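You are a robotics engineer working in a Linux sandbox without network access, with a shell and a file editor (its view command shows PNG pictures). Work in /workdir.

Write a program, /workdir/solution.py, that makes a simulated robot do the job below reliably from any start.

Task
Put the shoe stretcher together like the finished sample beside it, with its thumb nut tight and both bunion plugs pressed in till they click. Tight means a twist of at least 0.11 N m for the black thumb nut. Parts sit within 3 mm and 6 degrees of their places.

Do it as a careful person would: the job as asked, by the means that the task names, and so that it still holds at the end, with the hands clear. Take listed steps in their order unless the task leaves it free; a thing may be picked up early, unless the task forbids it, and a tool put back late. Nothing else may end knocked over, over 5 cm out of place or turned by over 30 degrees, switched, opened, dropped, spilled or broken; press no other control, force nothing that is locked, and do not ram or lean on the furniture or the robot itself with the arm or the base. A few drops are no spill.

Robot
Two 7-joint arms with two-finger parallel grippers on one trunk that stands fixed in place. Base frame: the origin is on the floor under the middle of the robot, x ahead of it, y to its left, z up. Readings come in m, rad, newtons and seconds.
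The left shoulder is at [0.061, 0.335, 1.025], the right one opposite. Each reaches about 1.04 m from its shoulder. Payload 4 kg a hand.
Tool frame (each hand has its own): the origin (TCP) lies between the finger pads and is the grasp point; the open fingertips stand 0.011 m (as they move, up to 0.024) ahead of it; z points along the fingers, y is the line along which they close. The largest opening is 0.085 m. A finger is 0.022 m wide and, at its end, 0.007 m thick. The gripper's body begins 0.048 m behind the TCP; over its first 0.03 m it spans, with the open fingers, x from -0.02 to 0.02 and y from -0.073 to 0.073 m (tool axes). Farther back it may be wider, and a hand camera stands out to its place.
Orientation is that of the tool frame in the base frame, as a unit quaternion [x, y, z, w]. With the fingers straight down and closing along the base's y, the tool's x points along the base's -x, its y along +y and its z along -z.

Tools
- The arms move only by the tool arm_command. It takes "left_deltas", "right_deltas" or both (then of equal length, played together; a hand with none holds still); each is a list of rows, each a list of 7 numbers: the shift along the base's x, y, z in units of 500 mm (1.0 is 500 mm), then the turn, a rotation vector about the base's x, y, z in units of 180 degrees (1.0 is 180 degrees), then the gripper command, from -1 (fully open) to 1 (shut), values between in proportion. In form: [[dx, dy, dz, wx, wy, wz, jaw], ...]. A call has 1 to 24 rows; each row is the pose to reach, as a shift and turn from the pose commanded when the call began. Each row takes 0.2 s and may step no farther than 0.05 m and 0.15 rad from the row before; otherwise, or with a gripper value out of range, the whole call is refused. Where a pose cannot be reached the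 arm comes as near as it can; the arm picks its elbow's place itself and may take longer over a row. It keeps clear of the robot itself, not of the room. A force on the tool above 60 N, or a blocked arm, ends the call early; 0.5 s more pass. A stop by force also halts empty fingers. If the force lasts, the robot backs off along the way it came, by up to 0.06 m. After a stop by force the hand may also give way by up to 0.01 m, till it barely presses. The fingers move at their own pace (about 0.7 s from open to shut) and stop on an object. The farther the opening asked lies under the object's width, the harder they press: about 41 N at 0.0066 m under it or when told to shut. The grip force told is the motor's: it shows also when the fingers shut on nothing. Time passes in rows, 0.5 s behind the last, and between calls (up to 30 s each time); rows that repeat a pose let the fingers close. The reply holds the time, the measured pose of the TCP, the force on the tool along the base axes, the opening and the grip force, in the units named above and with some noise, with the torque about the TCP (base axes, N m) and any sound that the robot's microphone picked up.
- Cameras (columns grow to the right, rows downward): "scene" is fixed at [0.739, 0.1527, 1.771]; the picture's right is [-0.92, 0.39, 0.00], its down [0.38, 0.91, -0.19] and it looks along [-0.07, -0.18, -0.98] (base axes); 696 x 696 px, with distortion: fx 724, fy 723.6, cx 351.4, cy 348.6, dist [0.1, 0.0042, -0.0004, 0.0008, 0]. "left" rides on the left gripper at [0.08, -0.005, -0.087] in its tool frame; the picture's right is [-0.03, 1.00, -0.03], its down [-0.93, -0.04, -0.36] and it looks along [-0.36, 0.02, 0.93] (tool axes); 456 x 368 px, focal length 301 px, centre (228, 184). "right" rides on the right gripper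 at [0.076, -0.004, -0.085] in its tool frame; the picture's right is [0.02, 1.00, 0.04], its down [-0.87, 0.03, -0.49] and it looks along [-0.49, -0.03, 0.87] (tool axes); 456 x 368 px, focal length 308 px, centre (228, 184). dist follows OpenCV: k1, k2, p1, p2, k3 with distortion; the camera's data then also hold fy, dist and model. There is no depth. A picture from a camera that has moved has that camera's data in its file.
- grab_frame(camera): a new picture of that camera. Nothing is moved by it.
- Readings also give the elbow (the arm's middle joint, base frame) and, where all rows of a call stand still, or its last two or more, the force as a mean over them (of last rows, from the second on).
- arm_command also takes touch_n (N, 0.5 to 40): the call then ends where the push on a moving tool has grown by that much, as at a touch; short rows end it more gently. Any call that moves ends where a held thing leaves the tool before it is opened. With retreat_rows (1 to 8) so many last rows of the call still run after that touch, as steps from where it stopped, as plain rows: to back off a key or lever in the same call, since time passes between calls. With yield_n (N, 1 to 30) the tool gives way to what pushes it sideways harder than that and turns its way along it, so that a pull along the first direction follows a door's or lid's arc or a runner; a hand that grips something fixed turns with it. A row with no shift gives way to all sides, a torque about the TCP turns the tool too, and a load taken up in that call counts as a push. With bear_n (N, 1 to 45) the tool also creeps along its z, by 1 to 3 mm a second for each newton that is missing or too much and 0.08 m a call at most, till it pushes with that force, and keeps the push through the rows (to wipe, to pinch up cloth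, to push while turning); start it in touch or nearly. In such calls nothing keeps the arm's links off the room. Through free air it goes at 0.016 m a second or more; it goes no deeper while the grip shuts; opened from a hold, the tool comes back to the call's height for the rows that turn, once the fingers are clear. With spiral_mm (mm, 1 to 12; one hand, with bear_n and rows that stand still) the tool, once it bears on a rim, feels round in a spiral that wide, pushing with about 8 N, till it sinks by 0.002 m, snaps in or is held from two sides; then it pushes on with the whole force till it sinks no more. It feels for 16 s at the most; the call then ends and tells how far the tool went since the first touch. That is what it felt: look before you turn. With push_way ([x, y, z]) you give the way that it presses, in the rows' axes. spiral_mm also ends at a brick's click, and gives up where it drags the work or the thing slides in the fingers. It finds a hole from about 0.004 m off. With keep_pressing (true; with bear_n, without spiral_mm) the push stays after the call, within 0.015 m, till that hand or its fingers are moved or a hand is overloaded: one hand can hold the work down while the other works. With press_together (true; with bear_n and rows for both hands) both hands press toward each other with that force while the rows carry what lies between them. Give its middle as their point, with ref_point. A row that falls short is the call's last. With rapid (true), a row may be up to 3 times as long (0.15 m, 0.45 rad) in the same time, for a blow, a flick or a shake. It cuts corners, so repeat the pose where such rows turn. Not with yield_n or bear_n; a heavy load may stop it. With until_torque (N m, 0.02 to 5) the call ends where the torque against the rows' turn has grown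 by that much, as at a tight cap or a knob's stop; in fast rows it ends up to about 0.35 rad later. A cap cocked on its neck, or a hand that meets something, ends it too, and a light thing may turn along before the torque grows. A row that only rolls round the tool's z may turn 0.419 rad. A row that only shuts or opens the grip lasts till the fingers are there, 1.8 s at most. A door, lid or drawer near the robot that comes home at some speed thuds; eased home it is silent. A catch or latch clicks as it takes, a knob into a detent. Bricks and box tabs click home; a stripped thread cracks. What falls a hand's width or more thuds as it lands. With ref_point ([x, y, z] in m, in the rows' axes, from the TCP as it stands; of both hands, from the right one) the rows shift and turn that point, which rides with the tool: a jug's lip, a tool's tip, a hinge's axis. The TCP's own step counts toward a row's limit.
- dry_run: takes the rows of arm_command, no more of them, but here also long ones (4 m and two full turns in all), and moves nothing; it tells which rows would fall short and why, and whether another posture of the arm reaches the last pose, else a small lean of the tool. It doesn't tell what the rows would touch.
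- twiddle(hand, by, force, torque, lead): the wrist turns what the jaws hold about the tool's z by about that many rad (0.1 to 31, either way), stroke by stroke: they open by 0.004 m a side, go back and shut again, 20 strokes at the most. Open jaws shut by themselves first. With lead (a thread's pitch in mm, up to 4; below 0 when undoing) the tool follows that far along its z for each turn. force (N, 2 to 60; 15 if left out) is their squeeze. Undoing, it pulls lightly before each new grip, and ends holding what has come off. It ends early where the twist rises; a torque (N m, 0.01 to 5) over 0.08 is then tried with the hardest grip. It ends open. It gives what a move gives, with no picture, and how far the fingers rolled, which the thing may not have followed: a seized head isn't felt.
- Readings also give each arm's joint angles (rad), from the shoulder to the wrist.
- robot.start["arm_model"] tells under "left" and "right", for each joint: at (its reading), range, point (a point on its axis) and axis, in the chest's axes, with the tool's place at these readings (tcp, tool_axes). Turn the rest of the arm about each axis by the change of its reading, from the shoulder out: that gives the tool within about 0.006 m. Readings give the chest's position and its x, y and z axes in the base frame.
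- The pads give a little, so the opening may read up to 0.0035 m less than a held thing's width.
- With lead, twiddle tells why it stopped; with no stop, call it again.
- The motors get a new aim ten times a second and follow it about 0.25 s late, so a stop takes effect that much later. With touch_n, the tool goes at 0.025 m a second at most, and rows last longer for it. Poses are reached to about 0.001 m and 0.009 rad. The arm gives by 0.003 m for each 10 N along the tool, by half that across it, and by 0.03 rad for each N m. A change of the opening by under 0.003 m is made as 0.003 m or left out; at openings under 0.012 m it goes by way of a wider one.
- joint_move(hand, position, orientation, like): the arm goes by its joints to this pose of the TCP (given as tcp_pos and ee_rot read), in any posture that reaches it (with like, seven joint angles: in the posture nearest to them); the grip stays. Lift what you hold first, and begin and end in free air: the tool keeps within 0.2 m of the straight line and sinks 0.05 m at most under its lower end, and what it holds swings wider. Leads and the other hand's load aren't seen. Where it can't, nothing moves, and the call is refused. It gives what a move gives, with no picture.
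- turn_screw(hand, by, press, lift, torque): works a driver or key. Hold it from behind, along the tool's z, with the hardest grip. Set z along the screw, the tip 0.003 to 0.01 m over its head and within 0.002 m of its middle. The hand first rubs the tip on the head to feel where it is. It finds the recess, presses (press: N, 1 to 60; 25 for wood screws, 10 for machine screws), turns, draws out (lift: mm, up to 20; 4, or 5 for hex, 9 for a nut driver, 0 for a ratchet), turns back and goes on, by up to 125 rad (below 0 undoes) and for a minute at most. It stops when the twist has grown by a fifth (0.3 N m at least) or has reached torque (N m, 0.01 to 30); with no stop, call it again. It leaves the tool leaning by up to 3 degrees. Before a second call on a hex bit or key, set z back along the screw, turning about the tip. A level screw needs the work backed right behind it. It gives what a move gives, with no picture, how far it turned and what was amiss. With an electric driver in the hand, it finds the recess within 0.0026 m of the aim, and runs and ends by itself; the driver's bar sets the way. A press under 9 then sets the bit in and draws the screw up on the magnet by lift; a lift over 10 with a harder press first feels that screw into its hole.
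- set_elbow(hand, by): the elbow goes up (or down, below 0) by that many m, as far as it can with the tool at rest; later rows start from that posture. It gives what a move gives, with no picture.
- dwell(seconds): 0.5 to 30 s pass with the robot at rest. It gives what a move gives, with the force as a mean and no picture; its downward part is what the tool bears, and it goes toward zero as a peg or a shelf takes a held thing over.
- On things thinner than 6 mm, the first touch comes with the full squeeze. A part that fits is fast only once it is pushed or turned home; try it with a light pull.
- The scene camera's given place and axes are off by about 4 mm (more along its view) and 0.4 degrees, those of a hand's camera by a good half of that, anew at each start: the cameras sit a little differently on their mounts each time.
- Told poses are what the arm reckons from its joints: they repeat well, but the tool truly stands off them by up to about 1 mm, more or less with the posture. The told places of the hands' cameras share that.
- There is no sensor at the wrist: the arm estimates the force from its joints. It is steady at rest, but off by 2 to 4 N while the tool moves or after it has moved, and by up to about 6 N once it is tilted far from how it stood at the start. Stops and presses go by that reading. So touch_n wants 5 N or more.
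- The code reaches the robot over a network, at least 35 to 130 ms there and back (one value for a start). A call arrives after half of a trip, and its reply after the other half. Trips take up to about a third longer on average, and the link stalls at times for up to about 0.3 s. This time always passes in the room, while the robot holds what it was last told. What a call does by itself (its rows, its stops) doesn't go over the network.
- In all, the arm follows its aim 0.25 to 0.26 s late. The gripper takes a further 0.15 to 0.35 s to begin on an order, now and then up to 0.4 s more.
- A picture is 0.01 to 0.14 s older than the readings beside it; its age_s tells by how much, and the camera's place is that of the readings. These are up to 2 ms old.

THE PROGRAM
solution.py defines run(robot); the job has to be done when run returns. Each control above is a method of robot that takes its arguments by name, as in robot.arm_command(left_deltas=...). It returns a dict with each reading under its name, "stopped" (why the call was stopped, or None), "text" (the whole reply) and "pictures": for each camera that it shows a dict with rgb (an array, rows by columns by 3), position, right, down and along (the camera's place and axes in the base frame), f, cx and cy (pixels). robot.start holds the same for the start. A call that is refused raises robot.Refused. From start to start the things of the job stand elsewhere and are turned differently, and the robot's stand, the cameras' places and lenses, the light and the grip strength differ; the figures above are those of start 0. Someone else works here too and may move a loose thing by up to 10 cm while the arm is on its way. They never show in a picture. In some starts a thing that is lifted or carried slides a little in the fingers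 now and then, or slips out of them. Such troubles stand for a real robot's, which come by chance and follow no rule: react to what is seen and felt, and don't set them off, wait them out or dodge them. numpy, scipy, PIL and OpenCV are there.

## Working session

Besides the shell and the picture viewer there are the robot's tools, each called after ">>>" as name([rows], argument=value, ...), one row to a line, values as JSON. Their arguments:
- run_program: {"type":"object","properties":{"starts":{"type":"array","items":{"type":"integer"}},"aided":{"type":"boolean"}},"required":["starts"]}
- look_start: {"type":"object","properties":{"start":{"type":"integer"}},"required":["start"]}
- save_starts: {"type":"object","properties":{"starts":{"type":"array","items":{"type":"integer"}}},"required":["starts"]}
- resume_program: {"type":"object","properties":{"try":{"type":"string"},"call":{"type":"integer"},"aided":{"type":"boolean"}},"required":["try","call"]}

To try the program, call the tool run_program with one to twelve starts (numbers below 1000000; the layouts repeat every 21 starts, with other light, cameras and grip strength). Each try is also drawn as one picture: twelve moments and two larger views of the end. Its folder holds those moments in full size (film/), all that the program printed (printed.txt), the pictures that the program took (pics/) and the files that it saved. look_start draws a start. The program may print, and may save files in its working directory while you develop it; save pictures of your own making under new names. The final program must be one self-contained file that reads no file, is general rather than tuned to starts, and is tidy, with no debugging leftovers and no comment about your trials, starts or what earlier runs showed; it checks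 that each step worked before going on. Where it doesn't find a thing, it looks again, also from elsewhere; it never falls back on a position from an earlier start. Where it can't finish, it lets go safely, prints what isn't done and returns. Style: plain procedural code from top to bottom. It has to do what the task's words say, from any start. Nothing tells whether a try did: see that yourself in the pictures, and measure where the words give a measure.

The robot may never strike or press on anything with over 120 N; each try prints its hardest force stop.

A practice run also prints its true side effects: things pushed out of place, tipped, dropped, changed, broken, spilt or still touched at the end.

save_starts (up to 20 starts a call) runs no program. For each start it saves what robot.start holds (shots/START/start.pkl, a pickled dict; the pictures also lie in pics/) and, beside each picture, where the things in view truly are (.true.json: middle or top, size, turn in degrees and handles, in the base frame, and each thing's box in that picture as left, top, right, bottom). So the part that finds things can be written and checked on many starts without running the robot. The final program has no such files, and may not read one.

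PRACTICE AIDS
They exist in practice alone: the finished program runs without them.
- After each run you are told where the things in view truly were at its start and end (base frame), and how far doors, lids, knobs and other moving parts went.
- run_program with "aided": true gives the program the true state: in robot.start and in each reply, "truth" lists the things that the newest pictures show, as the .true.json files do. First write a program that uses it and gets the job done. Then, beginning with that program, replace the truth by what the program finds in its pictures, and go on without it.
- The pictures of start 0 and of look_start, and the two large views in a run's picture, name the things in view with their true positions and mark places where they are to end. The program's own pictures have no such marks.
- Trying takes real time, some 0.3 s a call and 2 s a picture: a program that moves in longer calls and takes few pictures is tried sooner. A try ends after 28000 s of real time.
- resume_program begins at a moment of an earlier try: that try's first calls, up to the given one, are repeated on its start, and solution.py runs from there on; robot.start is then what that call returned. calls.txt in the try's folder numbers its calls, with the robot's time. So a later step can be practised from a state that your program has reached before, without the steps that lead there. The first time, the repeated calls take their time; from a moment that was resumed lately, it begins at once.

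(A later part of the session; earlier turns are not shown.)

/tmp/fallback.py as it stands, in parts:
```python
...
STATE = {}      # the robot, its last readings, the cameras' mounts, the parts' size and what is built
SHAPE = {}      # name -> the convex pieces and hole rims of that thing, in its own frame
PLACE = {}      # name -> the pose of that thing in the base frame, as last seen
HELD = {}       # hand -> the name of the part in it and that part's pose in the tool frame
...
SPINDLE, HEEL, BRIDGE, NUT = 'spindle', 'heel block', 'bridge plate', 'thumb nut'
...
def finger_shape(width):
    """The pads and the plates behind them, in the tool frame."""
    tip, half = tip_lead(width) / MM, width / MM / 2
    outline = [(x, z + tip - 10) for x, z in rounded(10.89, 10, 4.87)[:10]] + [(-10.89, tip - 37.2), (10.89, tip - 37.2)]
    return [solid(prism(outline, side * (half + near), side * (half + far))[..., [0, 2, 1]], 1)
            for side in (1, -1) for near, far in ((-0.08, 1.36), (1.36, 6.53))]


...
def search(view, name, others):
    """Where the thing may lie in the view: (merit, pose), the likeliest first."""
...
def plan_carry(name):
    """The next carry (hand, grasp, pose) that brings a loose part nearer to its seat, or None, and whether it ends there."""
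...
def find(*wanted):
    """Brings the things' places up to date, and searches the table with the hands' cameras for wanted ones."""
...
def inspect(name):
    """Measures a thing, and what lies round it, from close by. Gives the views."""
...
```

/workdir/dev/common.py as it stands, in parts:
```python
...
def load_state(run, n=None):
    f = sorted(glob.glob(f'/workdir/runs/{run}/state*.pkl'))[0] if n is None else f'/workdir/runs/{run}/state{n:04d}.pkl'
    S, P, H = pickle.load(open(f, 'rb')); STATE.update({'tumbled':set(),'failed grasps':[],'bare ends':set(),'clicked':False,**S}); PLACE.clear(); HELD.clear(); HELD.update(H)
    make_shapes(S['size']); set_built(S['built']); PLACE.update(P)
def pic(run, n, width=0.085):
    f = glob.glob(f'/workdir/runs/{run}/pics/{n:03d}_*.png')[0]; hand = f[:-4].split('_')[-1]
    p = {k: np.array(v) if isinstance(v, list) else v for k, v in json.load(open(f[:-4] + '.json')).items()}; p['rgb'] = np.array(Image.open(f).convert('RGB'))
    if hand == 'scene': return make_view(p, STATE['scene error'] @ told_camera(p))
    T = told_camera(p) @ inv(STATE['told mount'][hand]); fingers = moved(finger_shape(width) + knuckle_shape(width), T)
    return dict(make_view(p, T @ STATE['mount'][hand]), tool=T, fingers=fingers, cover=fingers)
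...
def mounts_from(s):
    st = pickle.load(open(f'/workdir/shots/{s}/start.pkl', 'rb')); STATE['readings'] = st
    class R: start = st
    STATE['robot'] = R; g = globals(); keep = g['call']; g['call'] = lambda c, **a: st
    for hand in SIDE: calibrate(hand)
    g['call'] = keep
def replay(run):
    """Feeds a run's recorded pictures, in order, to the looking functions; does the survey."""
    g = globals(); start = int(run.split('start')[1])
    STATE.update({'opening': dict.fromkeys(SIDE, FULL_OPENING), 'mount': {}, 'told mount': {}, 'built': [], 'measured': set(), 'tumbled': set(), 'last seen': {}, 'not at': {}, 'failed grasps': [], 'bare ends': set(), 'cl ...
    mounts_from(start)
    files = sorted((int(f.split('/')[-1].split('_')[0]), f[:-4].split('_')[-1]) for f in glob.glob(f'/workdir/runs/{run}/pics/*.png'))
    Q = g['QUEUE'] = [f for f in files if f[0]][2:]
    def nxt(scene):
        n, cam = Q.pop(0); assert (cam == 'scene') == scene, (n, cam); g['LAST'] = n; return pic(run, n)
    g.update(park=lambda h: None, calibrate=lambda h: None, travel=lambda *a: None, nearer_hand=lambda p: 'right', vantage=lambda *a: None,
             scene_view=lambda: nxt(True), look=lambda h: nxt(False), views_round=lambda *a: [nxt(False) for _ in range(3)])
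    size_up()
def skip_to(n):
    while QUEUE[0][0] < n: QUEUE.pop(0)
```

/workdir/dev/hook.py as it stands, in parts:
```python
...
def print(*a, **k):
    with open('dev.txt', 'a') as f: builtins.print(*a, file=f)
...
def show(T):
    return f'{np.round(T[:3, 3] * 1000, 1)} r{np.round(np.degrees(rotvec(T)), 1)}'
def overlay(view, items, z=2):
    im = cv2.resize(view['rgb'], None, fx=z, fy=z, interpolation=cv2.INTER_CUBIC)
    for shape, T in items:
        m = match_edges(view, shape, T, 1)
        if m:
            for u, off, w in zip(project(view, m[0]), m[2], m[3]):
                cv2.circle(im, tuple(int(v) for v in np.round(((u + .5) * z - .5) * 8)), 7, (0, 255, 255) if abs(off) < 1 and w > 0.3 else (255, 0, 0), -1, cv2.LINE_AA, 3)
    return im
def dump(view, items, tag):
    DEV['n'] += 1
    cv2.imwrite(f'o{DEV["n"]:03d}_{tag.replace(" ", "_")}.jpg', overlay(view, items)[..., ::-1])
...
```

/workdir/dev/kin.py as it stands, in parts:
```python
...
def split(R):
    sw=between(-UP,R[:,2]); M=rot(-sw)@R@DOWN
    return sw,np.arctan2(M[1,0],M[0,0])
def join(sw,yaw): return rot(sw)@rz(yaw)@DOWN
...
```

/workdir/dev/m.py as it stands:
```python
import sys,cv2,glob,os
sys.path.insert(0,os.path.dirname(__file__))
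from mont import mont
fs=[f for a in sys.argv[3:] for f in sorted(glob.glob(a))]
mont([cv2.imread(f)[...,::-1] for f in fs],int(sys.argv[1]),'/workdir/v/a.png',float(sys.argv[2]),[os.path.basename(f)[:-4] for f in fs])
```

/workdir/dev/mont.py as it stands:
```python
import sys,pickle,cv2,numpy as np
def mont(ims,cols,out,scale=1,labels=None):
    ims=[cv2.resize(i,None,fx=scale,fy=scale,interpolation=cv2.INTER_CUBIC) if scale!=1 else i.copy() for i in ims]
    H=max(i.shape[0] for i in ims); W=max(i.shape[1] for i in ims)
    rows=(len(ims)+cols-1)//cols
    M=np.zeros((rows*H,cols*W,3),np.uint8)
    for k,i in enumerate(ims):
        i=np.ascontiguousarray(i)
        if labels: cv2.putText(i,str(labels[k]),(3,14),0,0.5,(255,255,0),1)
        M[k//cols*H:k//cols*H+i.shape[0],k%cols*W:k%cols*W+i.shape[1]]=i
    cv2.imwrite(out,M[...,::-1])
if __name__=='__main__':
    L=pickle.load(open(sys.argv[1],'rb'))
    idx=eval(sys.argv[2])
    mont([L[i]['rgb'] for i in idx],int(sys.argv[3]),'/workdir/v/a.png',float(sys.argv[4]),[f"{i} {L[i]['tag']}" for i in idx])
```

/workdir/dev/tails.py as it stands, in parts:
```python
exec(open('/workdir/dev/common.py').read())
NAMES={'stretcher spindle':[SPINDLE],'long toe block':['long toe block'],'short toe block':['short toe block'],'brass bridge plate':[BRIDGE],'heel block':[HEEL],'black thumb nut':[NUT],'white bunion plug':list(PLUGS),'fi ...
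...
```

View /workdir/v/a.png

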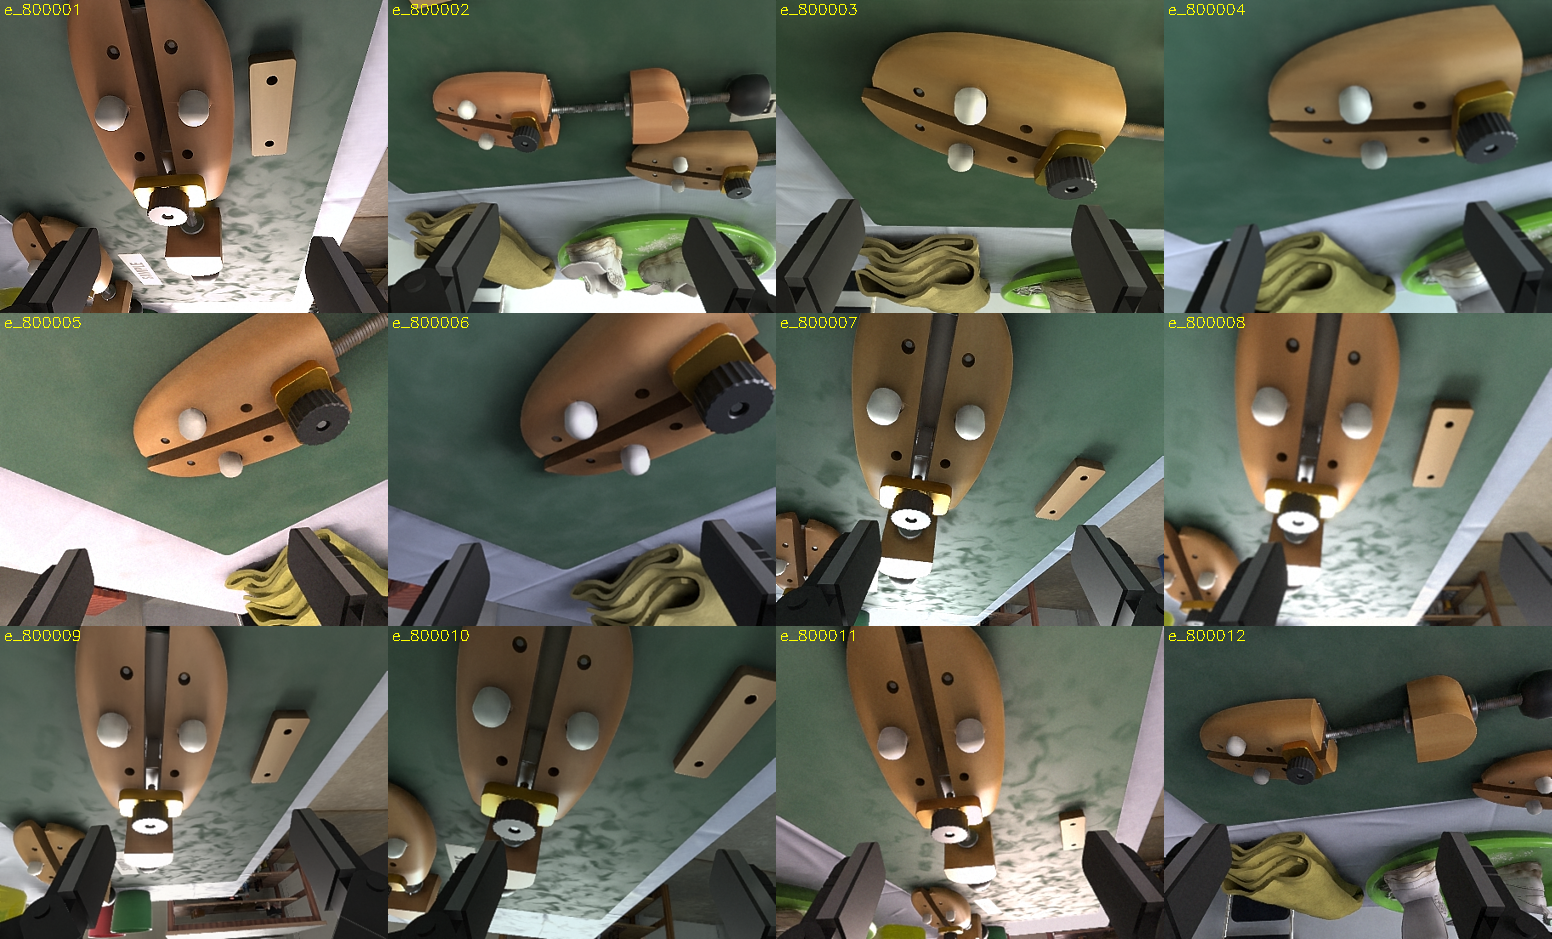

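>>> run_program(starts=[800013,800014,800015,800016,800017,800018,800019,800020,800021,800022,800023,800024])

```text
start 800013: the program ran to its end; ended at 1418 s after 774 calls; force stops 0; side effects: none; picture: runs/064_start800013/film.png
truly, at the start (base frame, m): stretcher spindle middle [0.684, -0.015, 0.765], turned -99.0 degrees; long toe block middle [0.618, -0.277, 0.753], turned 62.0 degrees; short toe block middle [0.746, -0.253, 0.753], turned -24.0 degrees; brass bridge plate middle [0.548, 0.14, 0.737], turned -179.0 degrees; heel block middle [0.59, 0.282, 0.758], turned -131.0 degrees; black thumb nut middle [0.508, 0.007, 0.739], turned -124.0 degrees; white bunion plug middle [0.615, -0.111, 0.74], turned -131.0 degrees; white bunion plug middle [0.521, -0.191, 0.74], turned 56.0 degrees; stretcher work board middle [0.675, 0.012, 0.732], turned -86.0 degrees; finished sample stretcher middle [0.785, 0.217, 0.766], turned -86.0 degrees
truly, at the end (base frame, m): stretcher spindle middle [0.667, 0.09, 0.765], turned -98.0 degrees; long toe block middle [0.676, -0.028, 0.757], turned -98.0 degrees; short toe block middle [0.627, -0.016, 0.757], turned -98.0 degrees; brass bridge plate middle [0.659, 0.027, 0.782], turned -98.0 degrees; heel block middle [0.675, 0.152, 0.758], turned -98.0 degrees; black thumb nut middle [0.658, 0.027, 0.793], turned 155.0 degrees; white bunion plug middle [0.628, -0.028, 0.768], turned -42.0 degrees; white bunion plug middle [0.672, -0.034, 0.768], turned -29.0 degrees
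truly, parts that move: white left trainer tongue turns from 0 (shut) to 150 (open) degrees: 139.3 at the start, 139.3 to 139.3 on the way, 139.3 at the end
long toe block: the long toe block has slid in the fingers
The long toe block is in its place.
The short toe block is in its place.
The heel block is in its place.
The bridge plate is in its place.
The thumb nut is in its place.
The thumb nut stands a twist of 0.29 N m.
The first plug has clicked home.
The second plug has clicked home.
The heel block is in its place.
The shoe stretcher is put together.

start 800014: the program ran to its end; ended at 801 s after 486 calls; force stops 0; side effects: none; picture: runs/064_start800014/film.png
truly, at the start (base frame, m): stretcher spindle middle [0.666, -0.103, 0.769], turned -89.0 degrees; long toe block middle [0.674, -0.363, 0.757], turned 160.0 degrees; short toe block middle [0.551, -0.366, 0.757], turned 101.0 degrees; brass bridge plate middle [0.558, 0.038, 0.742], turned -174.0 degrees; heel block middle [0.607, 0.156, 0.762], turned -177.0 degrees; black thumb nut middle [0.526, -0.076, 0.744], turned 1.0 degrees; white bunion plug middle [0.468, -0.111, 0.734], turned 122.0 degrees; white bunion plug middle [0.458, -0.211, 0.734], turned 71.0 degrees; stretcher work board middle [0.661, -0.092, 0.737], turned -96.0 degrees; finished sample stretcher middle [0.798, 0.084, 0.77], turned -96.0 degrees
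truly, at the end (base frame, m): stretcher spindle middle [0.666, -0.103, 0.769], turned -89.0 degrees; long toe block middle [0.636, -0.223, 0.771], turned -51.0 degrees; short toe block middle [0.551, -0.366, 0.757], turned 101.0 degrees; brass bridge plate middle [0.558, 0.038, 0.742], turned -174.0 degrees; heel block middle [0.607, 0.156, 0.762], turned -177.0 degrees; black thumb nut middle [0.526, -0.076, 0.744], turned 1.0 degrees; white bunion plug middle [0.468, -0.111, 0.734], turned 122.0 degrees; white bunion plug middle [0.458, -0.211, 0.734], turned 71.0 degrees
truly, parts that move: white left trainer tongue turns from 0 (shut) to 150 (open) degrees: 114.5 at the start, 114.5 to 114.5 on the way, 114.5 at the end
long toe block: the long toe block has slipped out of the right hand
long toe block: the long toe block has slipped out of the right hand
long toe block: the spindle is not where it seemed to be
long toe block: the spindle is nowhere to be seen
long toe block: the spindle is not where it seemed to be
long toe block: the spindle is nowhere to be seen
long toe block: the spindle is not where it seemed to be
long toe block: the spindle is nowhere to be seen
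long toe block: the spindle is not where it seemed to be
long toe block: the spindle is nowhere to be seen
long toe block: the spindle is not where it seemed to be
long toe block: the spindle is nowhere to be seen
long toe block: the spindle is not where it seemed to be
long toe block: the spindle is nowhere to be seen
Not done: long toe block, short toe block, heel block, bridge plate, thumb nut, tightening, first plug, second plug, check of the heel

start 800015: the program ran to its end; ended at 1349 s after 720 calls; force stops 0; side effects: none; picture: runs/064_start800015/film.png
truly, at the start (base frame, m): stretcher spindle middle [0.756, -0.183, 0.76], turned -99.0 degrees; long toe block middle [0.765, -0.422, 0.748], turned 58.0 degrees; short toe block middle [0.657, -0.415, 0.748], turned 27.0 degrees; brass bridge plate middle [0.667, 0.022, 0.732], turned 172.0 degrees; heel block middle [0.748, 0.122, 0.753], turned -33.0 degrees; black thumb nut middle [0.579, -0.097, 0.723], turned 124.0 degrees; white bunion plug middle [0.598, -0.136, 0.736], turned -87.0 degrees; white bunion plug middle [0.562, -0.255, 0.724], turned -133.0 degrees; stretcher work board middle [0.757, -0.146, 0.727], turned -97.0 degrees
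truly, at the end (base frame, m): stretcher spindle middle [0.707, -0.175, 0.76], turned -87.0 degrees; long toe block middle [0.738, -0.286, 0.752], turned -87.0 degrees; short toe block middle [0.689, -0.284, 0.752], turned -87.0 degrees; brass bridge plate middle [0.711, -0.238, 0.776], turned 93.0 degrees; heel block middle [0.704, -0.113, 0.753], turned -87.0 degrees; black thumb nut middle [0.711, -0.237, 0.787], turned 122.0 degrees; white bunion plug middle [0.736, -0.293, 0.763], turned -172.0 degrees; white bunion plug middle [0.692, -0.296, 0.762], turned -102.0 degrees
truly, parts that move: white left trainer tongue turns from 0 (shut) to 150 (open) degrees: 117.1 at the start, 117.1 to 117.1 on the way, 117.1 at the end
The long toe block is in its place.
The short toe block is in its place.
The heel block is in its place.
The bridge plate is in its place.
The thumb nut is in its place.
The thumb nut stands a twist of 0.43 N m.
The first plug has clicked home.
The second plug has clicked home.
The heel block is in its place.
The shoe stretcher is put together.

start 800016: the program ran to its end; ended at 1468 s after 802 calls; force stops 0; side effects: none; picture: runs/064_start800016/film.png
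truly, at the start (base frame, m): stretcher spindle middle [0.749, 0.02, 0.766], turned -90.0 degrees; long toe block middle [0.783, -0.242, 0.754], turned 47.0 degrees; short toe block middle [0.687, -0.264, 0.754], turned -124.0 degrees; brass bridge plate middle [0.632, 0.167, 0.739], turned 93.0 degrees; heel block middle [0.643, 0.321, 0.759], turned -108.0 degrees; black thumb nut middle [0.597, 0.091, 0.741], turned -158.0 degrees; white bunion plug middle [0.61, -0.013, 0.742], turned -176.0 degrees; white bunion plug middle [0.66, -0.172, 0.742], turned -24.0 degrees; stretcher work board middle [0.735, 0.017, 0.733], turned -89.0 degrees; finished sample stretcher middle [0.851, 0.207, 0.767], turned -89.0 degrees
truly, at the end (base frame, m): stretcher spindle middle [0.704, 0.025, 0.766], turned -95.0 degrees; long toe block middle [0.719, -0.087, 0.758], turned -95.0 degrees; short toe block middle [0.672, -0.079, 0.758], turned -94.0 degrees; brass bridge plate middle [0.7, -0.036, 0.781], turned 86.0 degrees; heel block middle [0.709, 0.084, 0.759], turned -95.0 degrees; black thumb nut middle [0.7, -0.036, 0.792], turned -32.0 degrees; white bunion plug middle [0.716, -0.093, 0.769], turned -39.0 degrees; white bunion plug middle [0.674, -0.09, 0.768], turned -43.0 degrees
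truly, parts that move: white left trainer tongue turns from 0 (shut) to 150 (open) degrees: 105.2 at the start, 105.2 to 105.2 on the way, 105.2 at the end
The long toe block is in its place.
The short toe block is in its place.
The heel block is in its place.
The bridge plate is in its place.
The thumb nut is in its place.
The thumb nut stands a twist of 0.28 N m.
The first plug has clicked home.
The second plug has clicked home.
The heel block is in its place.
The shoe stretcher is put together.

start 800017: the program ran to its end; ended at 1146 s after 660 calls; force stops 0; side effects: st plug1 on the floor; picture: runs/064_start800017/film.png
truly, at the start (base frame, m): stretcher spindle middle [0.746, -0.082, 0.758], turned -105.0 degrees; long toe block middle [0.762, -0.333, 0.746], turned 61.0 degrees; short toe block middle [0.663, -0.312, 0.746], turned -82.0 degrees; brass bridge plate middle [0.643, 0.095, 0.731], turned 176.0 degrees; heel block middle [0.695, 0.202, 0.751], turned 44.0 degrees; black thumb nut middle [0.709, 0.054, 0.733], turned -84.0 degrees; white bunion plug middle [0.652, -0.069, 0.734], turned 151.0 degrees; white bunion plug middle [0.657, -0.189, 0.734], turned -132.0 degrees
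truly, at the end (base frame, m): stretcher spindle middle [0.771, 0.011, 0.758], turned -117.0 degrees; long toe block middle [0.741, -0.095, 0.748], turned -11.0 degrees; short toe block middle [0.662, -0.312, 0.746], turned -82.0 degrees; brass bridge plate middle [0.643, 0.095, 0.731], turned 176.0 degrees; heel block middle [0.695, 0.202, 0.751], turned 44.0 degrees; black thumb nut middle [0.705, 0.05, 0.733], turned -83.0 degrees; white bunion plug middle [0.656, -0.196, 0.734], turned -95.0 degrees
truly, parts that move: white left trainer tongue turns from 0 (shut) to 150 (open) degrees: 132 at the start, 132 to 132 on the way, 132 at the end
long toe block: the spindle has been moved
clearing the right hand: something is in the way under the long toe block
long toe block: the long toe block has slipped out of the right hand
long toe block: the fingers missed the long toe block and shut to 28.4 mm
long toe block: the fingers missed the long toe block and shut to 28.4 mm
long toe block: the fingers missed the long toe block and shut to 36.0 mm
long toe block: the fingers missed the long toe block and shut to 34.4 mm
long toe block: the fingers missed the long toe block and shut to 35.2 mm
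long toe block: there is no room to fit the long toe block
long toe block: the fingers missed the long toe block and shut to 34.8 mm
long toe block: the fingers missed the long toe block and shut to 34.8 mm
long toe block: the fingers missed the long toe block and shut to 34.4 mm
long toe block: the fingers missed the long toe block and shut to 34.4 mm
long toe block: the fingers missed the long toe block and shut to 34.4 mm
Not done: long toe block, short toe block, heel block, bridge plate, thumb nut, tightening, first plug, second plug, check of the heel

start 800018: the program ran to its end; ended at 1433 s after 762 calls; force stops 0; side effects: none; picture: runs/064_start800018/film.png
truly, at the start (base frame, m): stretcher spindle middle [0.725, -0.059, 0.76], turned -97.0 degrees; long toe block middle [0.774, -0.348, 0.748], turned 160.0 degrees; short toe block middle [0.626, -0.294, 0.748], turned 105.0 degrees; brass bridge plate middle [0.632, 0.119, 0.732], turned 173.0 degrees; heel block middle [0.764, 0.195, 0.753], turned -134.0 degrees; black thumb nut middle [0.595, 0.086, 0.734], turned -2.0 degrees; white bunion plug middle [0.575, -0.064, 0.735], turned -106.0 degrees; white bunion plug middle [0.585, -0.121, 0.735], turned 62.0 degrees; stretcher work board middle [0.739, -0.041, 0.727], turned -96.0 degrees; finished sample stretcher middle [0.881, 0.141, 0.761], turned -96.0 degrees
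truly, at the end (base frame, m): stretcher spindle middle [0.725, -0.059, 0.76], turned -97.0 degrees; long toe block middle [0.735, -0.176, 0.752], turned -97.0 degrees; short toe block middle [0.687, -0.165, 0.752], turned -97.0 degrees; brass bridge plate middle [0.718, -0.122, 0.776], turned 83.0 degrees; heel block middle [0.733, 0.002, 0.753], turned -98.0 degrees; black thumb nut middle [0.717, -0.122, 0.788], turned 172.0 degrees; white bunion plug middle [0.688, -0.177, 0.762], turned 136.0 degrees; white bunion plug middle [0.732, -0.182, 0.763], turned -153.0 degrees
truly, parts that move: white left trainer tongue turns from 0 (shut) to 150 (open) degrees: 126.7 at the start, 126.7 to 126.7 on the way, 126.7 at the end
The long toe block is in its place.
short toe block: the short toe block has been moved
The short toe block is in its place.
The heel block is in its place.
The bridge plate is in its place.
The thumb nut is in its place.
The thumb nut stands a twist of 0.28 N m.
The first plug has clicked home.
The second plug has clicked home.
The heel block is in its place.
The shoe stretcher is put together.

start 800019: the program ran to its end; ended at 1590 s after 831 calls; force stops 0; side effects: none; picture: runs/064_start800019/film.png
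truly, at the start (base frame, m): stretcher spindle middle [0.738, 0.176, 0.763], turned -87.0 degrees; long toe block middle [0.701, -0.09, 0.751], turned 116.0 degrees; short toe block middle [0.848, -0.096, 0.751], turned -19.0 degrees; brass bridge plate middle [0.635, 0.291, 0.734], turned -170.0 degrees; heel block middle [0.58, 0.166, 0.755], turned 82.0 degrees; black thumb nut middle [0.596, 0.321, 0.737], turned -65.0 degrees; white bunion plug middle [0.671, 0.153, 0.738], turned 115.0 degrees; white bunion plug middle [0.601, 0.093, 0.738], turned -119.0 degrees
truly, at the end (base frame, m): stretcher spindle middle [0.677, -0.042, 0.763], turned -99.0 degrees; long toe block middle [0.683, -0.159, 0.754], turned -99.0 degrees; short toe block middle [0.635, -0.147, 0.754], turned -99.0 degrees; brass bridge plate middle [0.667, -0.104, 0.779], turned -99.0 degrees; heel block middle [0.686, 0.02, 0.755], turned -98.0 degrees; black thumb nut middle [0.667, -0.105, 0.79], turned 32.0 degrees; white bunion plug middle [0.68, -0.165, 0.766], turned 144.0 degrees; white bunion plug middle [0.635, -0.159, 0.765], turned -137.0 degrees
truly, parts that move: white left trainer tongue turns from 0 (shut) to 150 (open) degrees: 100.2 at the start, 100.2 to 100.2 on the way, 100.2 at the end
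The long toe block is in its place.
The short toe block is in its place.
The heel block is in its place.
The bridge plate is in its place.
The thumb nut is in its place.
The thumb nut stands a twist of 0.24 N m.
The first plug has clicked home.
The second plug has clicked home.
The heel block is in its place.
The shoe stretcher is put together.

start 800020: the program ran to its end; ended at 1585 s after 888 calls; force stops 0; side effects: none; picture: runs/064_start800020/film.png
truly, at the start (base frame, m): stretcher spindle middle [0.678, -0.087, 0.757], turned -87.0 degrees; long toe block middle [0.767, -0.145, 0.745], turned -86.0 degrees; short toe block middle [0.886, -0.146, 0.745], turned 52.0 degrees; brass bridge plate middle [0.66, 0.272, 0.729], turned -26.0 degrees; heel block middle [0.685, 0.35, 0.75], turned 117.0 degrees; black thumb nut middle [0.614, 0.236, 0.72], turned 45.0 degrees; white bunion plug middle [0.627, 0.114, 0.724], turned 175.0 degrees; white bunion plug middle [0.728, 0.075, 0.733], turned -44.0 degrees
truly, at the end (base frame, m): stretcher spindle middle [0.689, -0.084, 0.757], turned -81.0 degrees; long toe block middle [0.731, -0.192, 0.749], turned -81.0 degrees; short toe block middle [0.682, -0.195, 0.749], turned -81.0 degrees; brass bridge plate middle [0.698, -0.145, 0.774], turned -80.0 degrees; heel block middle [0.678, -0.023, 0.75], turned -81.0 degrees; black thumb nut middle [0.699, -0.145, 0.785], turned 116.0 degrees; white bunion plug middle [0.686, -0.206, 0.76], turned -176.0 degrees; white bunion plug middle [0.73, -0.199, 0.76], turned -168.0 degrees
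truly, parts that move: white left trainer tongue turns from 0 (shut) to 150 (open) degrees: 133.1 at the start, 133.1 to 133.1 on the way, 133.1 at the end
The long toe block is in its place.
The short toe block is in its place.
The heel block is in its place.
The bridge plate is in its place.
The thumb nut is in its place.
The thumb nut stands a twist of 0.46 N m.
The first plug has clicked home.
The second plug has clicked home.
The heel block is in its place.
The shoe stretcher is put together.

start 800021: the program ran to its end; ended at 1182 s after 658 calls; force stops 0; side effects: none; picture: runs/064_start800021/film.png
truly, at the start (base frame, m): stretcher spindle middle [0.723, -0.017, 0.753], turned -95.0 degrees; long toe block middle [0.767, -0.287, 0.741], turned 76.0 degrees; short toe block middle [0.657, -0.277, 0.741], turned -75.0 degrees; brass bridge plate middle [0.606, 0.139, 0.726], turned -7.0 degrees; heel block middle [0.69, 0.201, 0.746], turned 144.0 degrees; black thumb nut middle [0.54, -0.023, 0.723], turned -165.0 degrees; white bunion plug middle [0.601, -0.04, 0.734], turned 51.0 degrees; white bunion plug middle [0.565, -0.179, 0.729], turned 171.0 degrees; stretcher work board middle [0.716, 0.014, 0.72], turned -91.0 degrees; finished sample stretcher middle [0.839, 0.203, 0.754], turned -91.0 degrees
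truly, at the end (base frame, m): stretcher spindle middle [0.722, -0.015, 0.753], turned -96.0 degrees; long toe block middle [0.735, -0.129, 0.745], turned -96.0 degrees; short toe block middle [0.687, -0.12, 0.745], turned -96.0 degrees; brass bridge plate middle [0.716, -0.076, 0.769], turned -95.0 degrees; heel block middle [0.728, 0.045, 0.746], turned -96.0 degrees; black thumb nut middle [0.716, -0.077, 0.78], turned 63.0 degrees; white bunion plug middle [0.689, -0.131, 0.755], turned 34.0 degrees; white bunion plug middle [0.732, -0.135, 0.756], turned -151.0 degrees
truly, parts that move: white left trainer tongue turns from 0 (shut) to 150 (open) degrees: 142.9 at the start, 142.9 to 142.9 on the way, 142.9 at the end
The long toe block is in its place.
The short toe block is in its place.
The heel block is in its place.
The bridge plate is in its place.
The thumb nut is in its place.
The thumb nut stands a twist of 0.33 N m.
The first plug has clicked home.
The second plug has clicked home.
The heel block is in its place.
The shoe stretcher is put together.

start 800022: the program ran to its end; ended at 1381 s after 770 calls; force stops 0; side effects: none; picture: runs/064_start800022/film.png
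truly, at the start (base frame, m): stretcher spindle middle [0.75, -0.1, 0.754], turned -73.0 degrees; long toe block middle [0.788, -0.344, 0.742], turned 75.0 degrees; short toe block middle [0.696, -0.31, 0.742], turned -96.0 degrees; brass bridge plate middle [0.625, 0.088, 0.727], turned -170.0 degrees; heel block middle [0.548, 0.046, 0.736], turned 164.0 degrees; black thumb nut middle [0.621, 0.025, 0.729], turned -2.0 degrees; white bunion plug middle [0.588, -0.058, 0.73], turned 44.0 degrees; white bunion plug middle [0.604, -0.113, 0.73], turned 19.0 degrees; stretcher work board middle [0.74, -0.052, 0.722], turned -90.0 degrees; finished sample stretcher middle [0.858, 0.134, 0.755], turned -90.0 degrees
truly, at the end (base frame, m): stretcher spindle middle [0.696, -0.05, 0.754], turned -92.0 degrees; long toe block middle [0.717, -0.16, 0.746], turned -92.0 degrees; short toe block middle [0.67, -0.153, 0.746], turned -92.0 degrees; brass bridge plate middle [0.694, -0.11, 0.769], turned 88.0 degrees; heel block middle [0.698, 0.01, 0.747], turned -92.0 degrees; black thumb nut middle [0.695, -0.11, 0.78], turned -115.0 degrees; white bunion plug middle [0.672, -0.165, 0.756], turned -39.0 degrees; white bunion plug middle [0.714, -0.166, 0.757], turned -75.0 degrees
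truly, parts that move: white left trainer tongue turns from 0 (shut) to 150 (open) degrees: 143.5 at the start, 143.5 to 143.5 on the way, 143.5 at the end
The long toe block is in its place.
The short toe block is in its place.
The heel block is in its place.
The bridge plate is in its place.
The thumb nut is in its place.
The thumb nut stands a twist of 0.24 N m.
The first plug has clicked home.
The second plug has clicked home.
The heel block is in its place.
The shoe stretcher is put together.

start 800023: the program ran to its end; ended at 1345 s after 709 calls; force stops 0; side effects: none; picture: runs/064_start800023/film.png
truly, at the start (base frame, m): stretcher spindle middle [0.697, -0.071, 0.754], turned -100.0 degrees; long toe block middle [0.596, -0.347, 0.742], turned 91.0 degrees; short toe block middle [0.707, -0.338, 0.742], turned -107.0 degrees; brass bridge plate middle [0.587, 0.072, 0.727], turned 173.0 degrees; heel block middle [0.595, 0.165, 0.747], turned 100.0 degrees; black thumb nut middle [0.536, 0.042, 0.729], turned -32.0 degrees; white bunion plug middle [0.571, -0.075, 0.73], turned -60.0 degrees; white bunion plug middle [0.496, -0.199, 0.719], turned 106.0 degrees; finished sample stretcher middle [0.82, 0.113, 0.755], turned -95.0 degrees; stretcher work board middle [0.686, -0.066, 0.722], turned -95.0 degrees
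truly, at the end (base frame, m): stretcher spindle middle [0.695, -0.071, 0.754], turned -101.0 degrees; long toe block middle [0.697, -0.185, 0.746], turned -100.0 degrees; short toe block middle [0.651, -0.171, 0.746], turned -101.0 degrees; brass bridge plate middle [0.683, -0.132, 0.77], turned 79.0 degrees; heel block middle [0.706, -0.012, 0.747], turned -101.0 degrees; black thumb nut middle [0.683, -0.131, 0.781], turned 44.0 degrees; white bunion plug middle [0.694, -0.191, 0.756], turned -168.0 degrees; white bunion plug middle [0.651, -0.182, 0.757], turned -113.0 degrees
truly, parts that move: white left trainer tongue turns from 0 (shut) to 150 (open) degrees: 146.7 at the start, 146.7 to 146.7 on the way, 146.7 at the end
The long toe block is in its place.
The short toe block is in its place.
The heel block is in its place.
The bridge plate is in its place.
The thumb nut is in its place.
The thumb nut stands a twist of 0.31 N m.
The first plug has clicked home.
The second plug has clicked home.
The heel block is in its place.
The shoe stretcher is put together.

start 800024: the program ran to its end; ended at 1493 s after 856 calls; force stops 0; side effects: none; picture: runs/064_start800024/film.png
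truly, at the start (base frame, m): stretcher spindle middle [0.686, 0.087, 0.768], turned -69.0 degrees; long toe block middle [0.637, -0.16, 0.756], turned 33.0 degrees; short toe block middle [0.755, -0.165, 0.756], turned -166.0 degrees; brass bridge plate middle [0.551, 0.247, 0.74], turned -21.0 degrees; heel block middle [0.68, 0.433, 0.761], turned -138.0 degrees; black thumb nut middle [0.532, 0.172, 0.743], turned -61.0 degrees; white bunion plug middle [0.548, 0.029, 0.744], turned -36.0 degrees; white bunion plug middle [0.534, -0.036, 0.744], turned 12.0 degrees; finished sample stretcher middle [0.801, 0.326, 0.769], turned -88.0 degrees; stretcher work board middle [0.686, 0.127, 0.735], turned -88.0 degrees; green brush pot middle [0.834, 0.598, 0.767], turned 93.0 degrees
truly, at the end (base frame, m): stretcher spindle middle [0.639, 0.002, 0.768], turned -98.0 degrees; long toe block middle [0.647, -0.115, 0.76], turned -98.0 degrees; short toe block middle [0.599, -0.103, 0.76], turned -98.0 degrees; brass bridge plate middle [0.63, -0.06, 0.785], turned 82.0 degrees; heel block middle [0.647, 0.062, 0.761], turned -98.0 degrees; black thumb nut middle [0.63, -0.06, 0.796], turned 67.0 degrees; white bunion plug middle [0.6, -0.115, 0.771], turned -116.0 degrees; white bunion plug middle [0.644, -0.121, 0.771], turned -154.0 degrees
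truly, parts that move: white left trainer tongue turns from 0 (shut) to 150 (open) degrees: 133.8 at the start, 133.8 to 133.8 on the way, 133.8 at the end
The long toe block is in its place.
short toe block: the short toe block has slipped out of the right hand
The short toe block is in its place.
The heel block is in its place.
The bridge plate is in its place.
The thumb nut is in its place.
The thumb nut stands a twist of 0.24 N m.
The first plug has clicked home.
The second plug has clicked home.
The heel block is in its place.
The shoe stretcher is put together.
```

```bash
cd /workdir && cat > dev/pl.py <<'E'
import sys,glob
run=sys.argv[1]; a,b=map(float,sys.argv[2:4])
L=[l.split() for l in open(f'runs/{run}/calls.txt')]
grabs=[(int(l[0]),float(l[1])) for l in L if l[3]=='grab_frame']
files=[f for f in sorted((int(f.split('/')[-1].split('_')[0]),f.split('_')[-1][0]) for f in glob.glob(f'runs/{run}/pics/*.png')) if f[0]]
print(' '.join(f'{f[0]}{f[1]}#{g[0]}' for f,g in zip(files,grabs) if a<g[1]<b))
E
python3 dev/pl.py 064_start800014 20 300; echo; python3 dev/pl.py 064_start800017 20 400
```

```text
9r#7 10s#8 11s#9 15r#12 18r#15 22r#18 25s#20 26s#21 30l#24 33s#26 34s#27 37r#30 41r#33 44r#36 49r#40 52r#43 56r#46 71r#58 76s#62 81r#66 84r#69 87r#72 91r#75 94r#78 97r#81 101r#84 104r#87 107r#90 129s#108 133r#112 136r#115 140r#118 147l#124 150l#127 153l#130 172s#146 175r#149 178r#152 181r#155 186r#159 190r#163 194r#167

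13r#11 16r#14 20r#17 23s#19 24s#20 25s#21 26s#22 29r#25 33r#28 36r#31 40r#34 43r#37 58r#49 62r#52 65r#55 72r#61 80s#67 85r#71 88r#74 92r#77 95r#80 99r#83 102r#86 106r#89 109r#92 112r#95 126r#107 131s#111 135r#115 139r#118 142r#121 145r#124 149r#127 152r#130 157r#134 160r#137 175s#150 179r#154 182r#157 185r#160 189r#163 192r#166 195r#169 200r#173 203r#176 217s#189 221r#193 224r#196 227r#199 231r#202 234r#205 237r#208 241r#211 244r#214 247r#217
```

>>> save_starts(starts=[800014,800017])

```text
shots/800014: start.pkl, pics/000_scene.true.json, pics/000_right.true.json, pics/000_left.true.json
shots/800017: start.pkl, pics/000_scene.true.json, pics/000_right.true.json, pics/000_left.true.json
```

```bash
cd /workdir && A=runs/064_start800014/pics; B=runs/064_start800017/pics; python3 dev/m.py 4 0.75 $A/097_*.png $A/107_*.png $A/140_*.png $A/181_*.png $B/065_*.png $B/072_*.png $B/102_*.png $B/112_*.png $B/126_*.png $B/152_*.png $B/160_*.png $B/203_*.png
```

```text
(no output)
```

View /workdir/v/a.png

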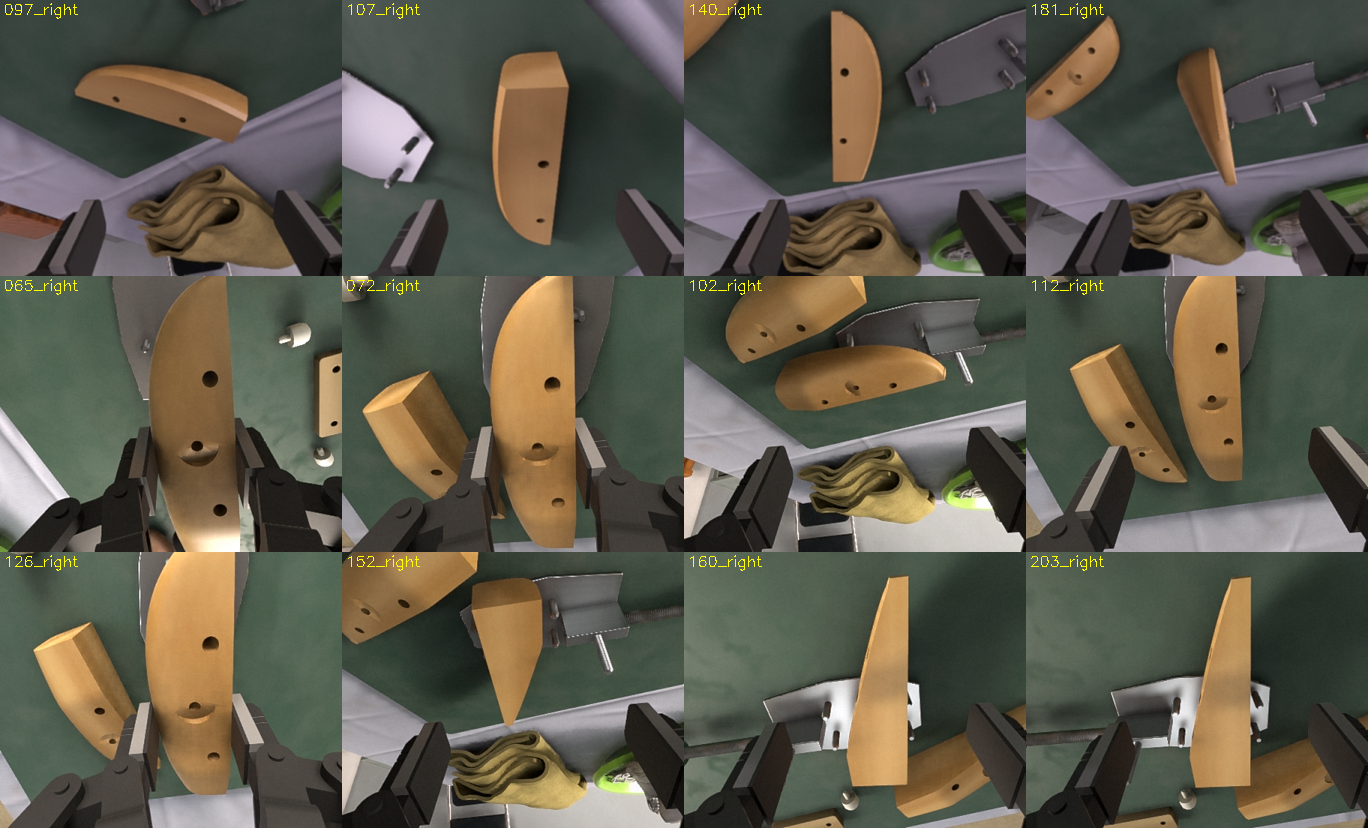

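```bash
cd /workdir && cat > /tmp/t1.py <<'E'
exec(open('dev/common.py').read())
def save(run,n): pickle.dump(({k: v for k, v in STATE.items() if k not in ('robot', 'readings')}, PLACE, HELD), open(f'runs/{run}/state{n:04d}.pkl', 'wb'))
_m=measure
def measure(v,name,s):
    r=_m(v,name,s); print('  measure',name,show(r[0]),round(r[1],2)); return r
N='long toe block'
for run,scene,call_no in (('064_start800014',172,145),('064_start800017',131,110)):
    replay(run)
    STATE['tumbled'].add(N); STATE['last seen'][N]=PLACE.pop(N); save(run,call_no)
    skip_to(scene); find()
    print(run,{k:show(v) for k,v in PLACE.items() if k in (N,SPINDLE)})
    for name in (SPINDLE,N):
        try: views=inspect(name)
        except (Trouble,KeyError) as e: print(e)
    if {SPINDLE,N}<=set(PLACE):
        save(run,call_no+1)
        (hand,g,pose),direct=plan_carry(N); print(hand,show(g['T']),g['width'],g['square'],show(pose),direct)
E
python3 /tmp/t1.py
```

```text
  measure spindle [ 668.7 -164.5  736.8] r[ -0.   -0.  -88.1] 0.48
  measure spindle [ 668.6 -164.1  737.6] r[ -0.   -0.  -88.7] 0.45
  measure spindle [ 668.6 -164.1  737.6] r[ -0.   -0.  -88.7] 0.45
  measure spindle [ 668.6 -164.   737.7] r[ -0.   -0.  -88.8] 0.45
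  measure spindle [ 668.5 -163.9  737.9] r[ -0.   -0.  -88.8] 0.45
  measure spindle [ 668.5 -163.9  737.9] r[ -0.   -0.  -88.7] 0.45
064_start800014 {'spindle': '[ 668.5 -163.9  737.9] r[ -0.   -0.  -88.7]'}
  measure spindle [ 668.3 -162.7  737.8] r[ -0.   -0.  -88.6] 0.46
  measure spindle [ 668.3 -162.7  737.8] r[  0.   -0.  -88.6] 0.47
  measure spindle [ 668.2 -162.7  737.9] r[  0.   -0.  -88.5] 0.47
'long toe block'Traceback (most recent call last):
  File "/tmp/t1.py", line 8, in <module>
    replay(run)
    ~~~~~~^^^^^
  File "<string>", line 45, in replay
  File "<string>", line 1536, in size_up
  File "<string>", line 1488, in inspect
  File "<string>", line 44, in <lambda>
  File "<string>", line 42, in nxt
  File "<string>", line 19, in pic
KeyError: 'right'
```

```bash
cd /workdir && sed -i "s/for run,scene,call_no in (('064_start800014',172,145),/for run,scene,call_no in (/; s/131,110)):/131,110),):/" /tmp/t1.py && python3 /tmp/t1.py | tail -9; cat > /tmp/t4.py <<'E'
import glob,re,numpy as np
first=[];bad=[];rel=[]
for f in sorted(glob.glob('runs/*/dev.txt')):
    run=f.split('/')[1]
    if int(run[:3])<27: continue
    L=open(f).read().split('\n')
    if not any('size_up' in l for l in L[:5]): continue
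    last=None;ref=None
    for l in L:
        m=re.search(r'measure\(spindle\).*share ([\d.]+)',l)
        if m: last=float(m[1])
        if 'inspect ->' in l and last is not None:
            if 'RAISED' in l: bad.append((run[4:],ref,last))
            elif ref is None: ref=last; first.append(last)
            else: rel.append(last/ref)
            last=None
        if 'inspect(' in l: last=None
        m=re.search(r'sight_spindle\((.*?)\) -> RAISED share ([\d.]+)',l)
        if m: bad.append((run[4:],ref,m[1][:5],float(m[2])))
print(len(first),np.sort(first)[:15],np.median(first)); print(np.sort(rel)[:8].round(2)); print(bad)
E
python3 /tmp/t4.py
```

```text
  measure spindle [ 728.7 -141.1  726.5] r[  -0.    -0.  -105.5] 0.58
  measure spindle [ 728.7 -141.1  726.6] r[  -0.    -0.  -105.6] 0.57
  measure spindle [ 728.7 -141.1  726.6] r[  -0.    -0.  -105.6] 0.57
064_start800017 {'long toe block': '[ 750.1 -274.7  726.6] r[ -0.    0.  -25.8]'}
'spindle'
  measure long toe block [ 747.1 -282.3  732.4] r[ -8.5   3.3 -30.3] 0.29
  measure long toe block [ 794.2 -301.9  730. ] r[  5.2  21.8 136.5] 0.3
  measure long toe block [ 758.  -286.   759.6] r[-92.3  13.5 -17.8] 0.94
  measure long toe block [ 758.  -286.1  759.5] r[-92.3  13.5 -17.8] 0.94
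114 [0.5  0.51 0.52 0.52 0.54 0.54 0.54 0.55 0.55 0.55 0.55 0.55 0.55 0.55
 0.56] 0.64
[0.77 0.86 0.87 0.88 0.89 0.91 0.91 0.91]
[('start511003', 0.7, 'short', 0.37), ('start740005', 0.63, 'heel ', 0.35), ('start740005', 0.63, 'heel ', 0.26), ('start900071', 0.64, 'first', 0.13), ('start760006', 0.7, 'long ', 0.24)]
```

```bash
cd /workdir && cat > /tmp/t1.py <<'E'
exec(open('dev/common.py').read())
def save(run,n): pickle.dump(({k: v for k, v in STATE.items() if k not in ('robot', 'readings')}, PLACE, HELD), open(f'runs/{run}/state{n:04d}.pkl', 'wb'))
N='long toe block'
run='064_start800017'
replay(run); save(run,22)
STATE['tumbled'].add(N); STATE['last seen'][N]=PLACE.pop(N)
skip_to(131); find()
PLACE[SPINDLE]=search(pic(run,142),SPINDLE,[])[0][1]
vs=inspect(SPINDLE); vb=inspect(N)
print({k:show(v) for k,v in PLACE.items()})
save(run,110)
(hand,g,pose),direct=plan_carry(N); print(hand,show(g['T']),g['width'],g['square'],show(pose),direct)
T=g['pose']@g['T']
ims=[overlay(v,[(SHAPE[N],PLACE[N]),(SHAPE[SPINDLE],PLACE[SPINDLE]),(finger_shape(g['width']),T)]) for v in (pic(run,160),)]
load_state('064_start800014',145)
ims.append(overlay(pic('064_start800014',22),[(SHAPE[SPINDLE],PLACE[SPINDLE])]))
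mont(ims,2,'/workdir/v/a.png',0.8)
E
python3 /tmp/t1.py
```

```text
{'board': '[748.8 -59.9 726.6] r[  0.   0. -95.]', 'sample': '[882.7  69.9 726.6] r[  0.   -0.  -94.7]', 'label': '[826.2 136.  726.6] r[  0.   -0.  -95.3]', 'short toe block': '[ 673.1 -319.6  726.6] r[ -0.   -0.  -81.6]', 'heel block': '[694.4 199.2 726.6] r[ 0.  -0.  43.8]', 'holder': '[ 634.  -131.7  726.6] r[  0.    0.  -95.1]', 'bridge plate': '[643.9  93.7 726.6] r[ 0.  -0.  -3.2]', 'thumb nut': '[709.3  53.4 726.6] r[  0.   -0.  -95.7]', 'first plug': '[654.2 -71.4 734.2] r[-73.   66.8  73. ]', 'second plug': '[ 661.5 -187.2  734.2] r[-126.2    2.3  126.2]', 'long toe block': '[ 758.5 -286.9  758.8] r[-92.5  13.9 -17.8]', 'spindle': '[ 751.8 -202.3  726.6] r[  -0.    -0.  -105.7]'}
right [ 2.1 -6.2 19. ] r[-87.   -2.4   2.3] 0.04114040751427199 False [ 613.  -305.8  755.9] r[-66.6 -76.5  69.1] False
```

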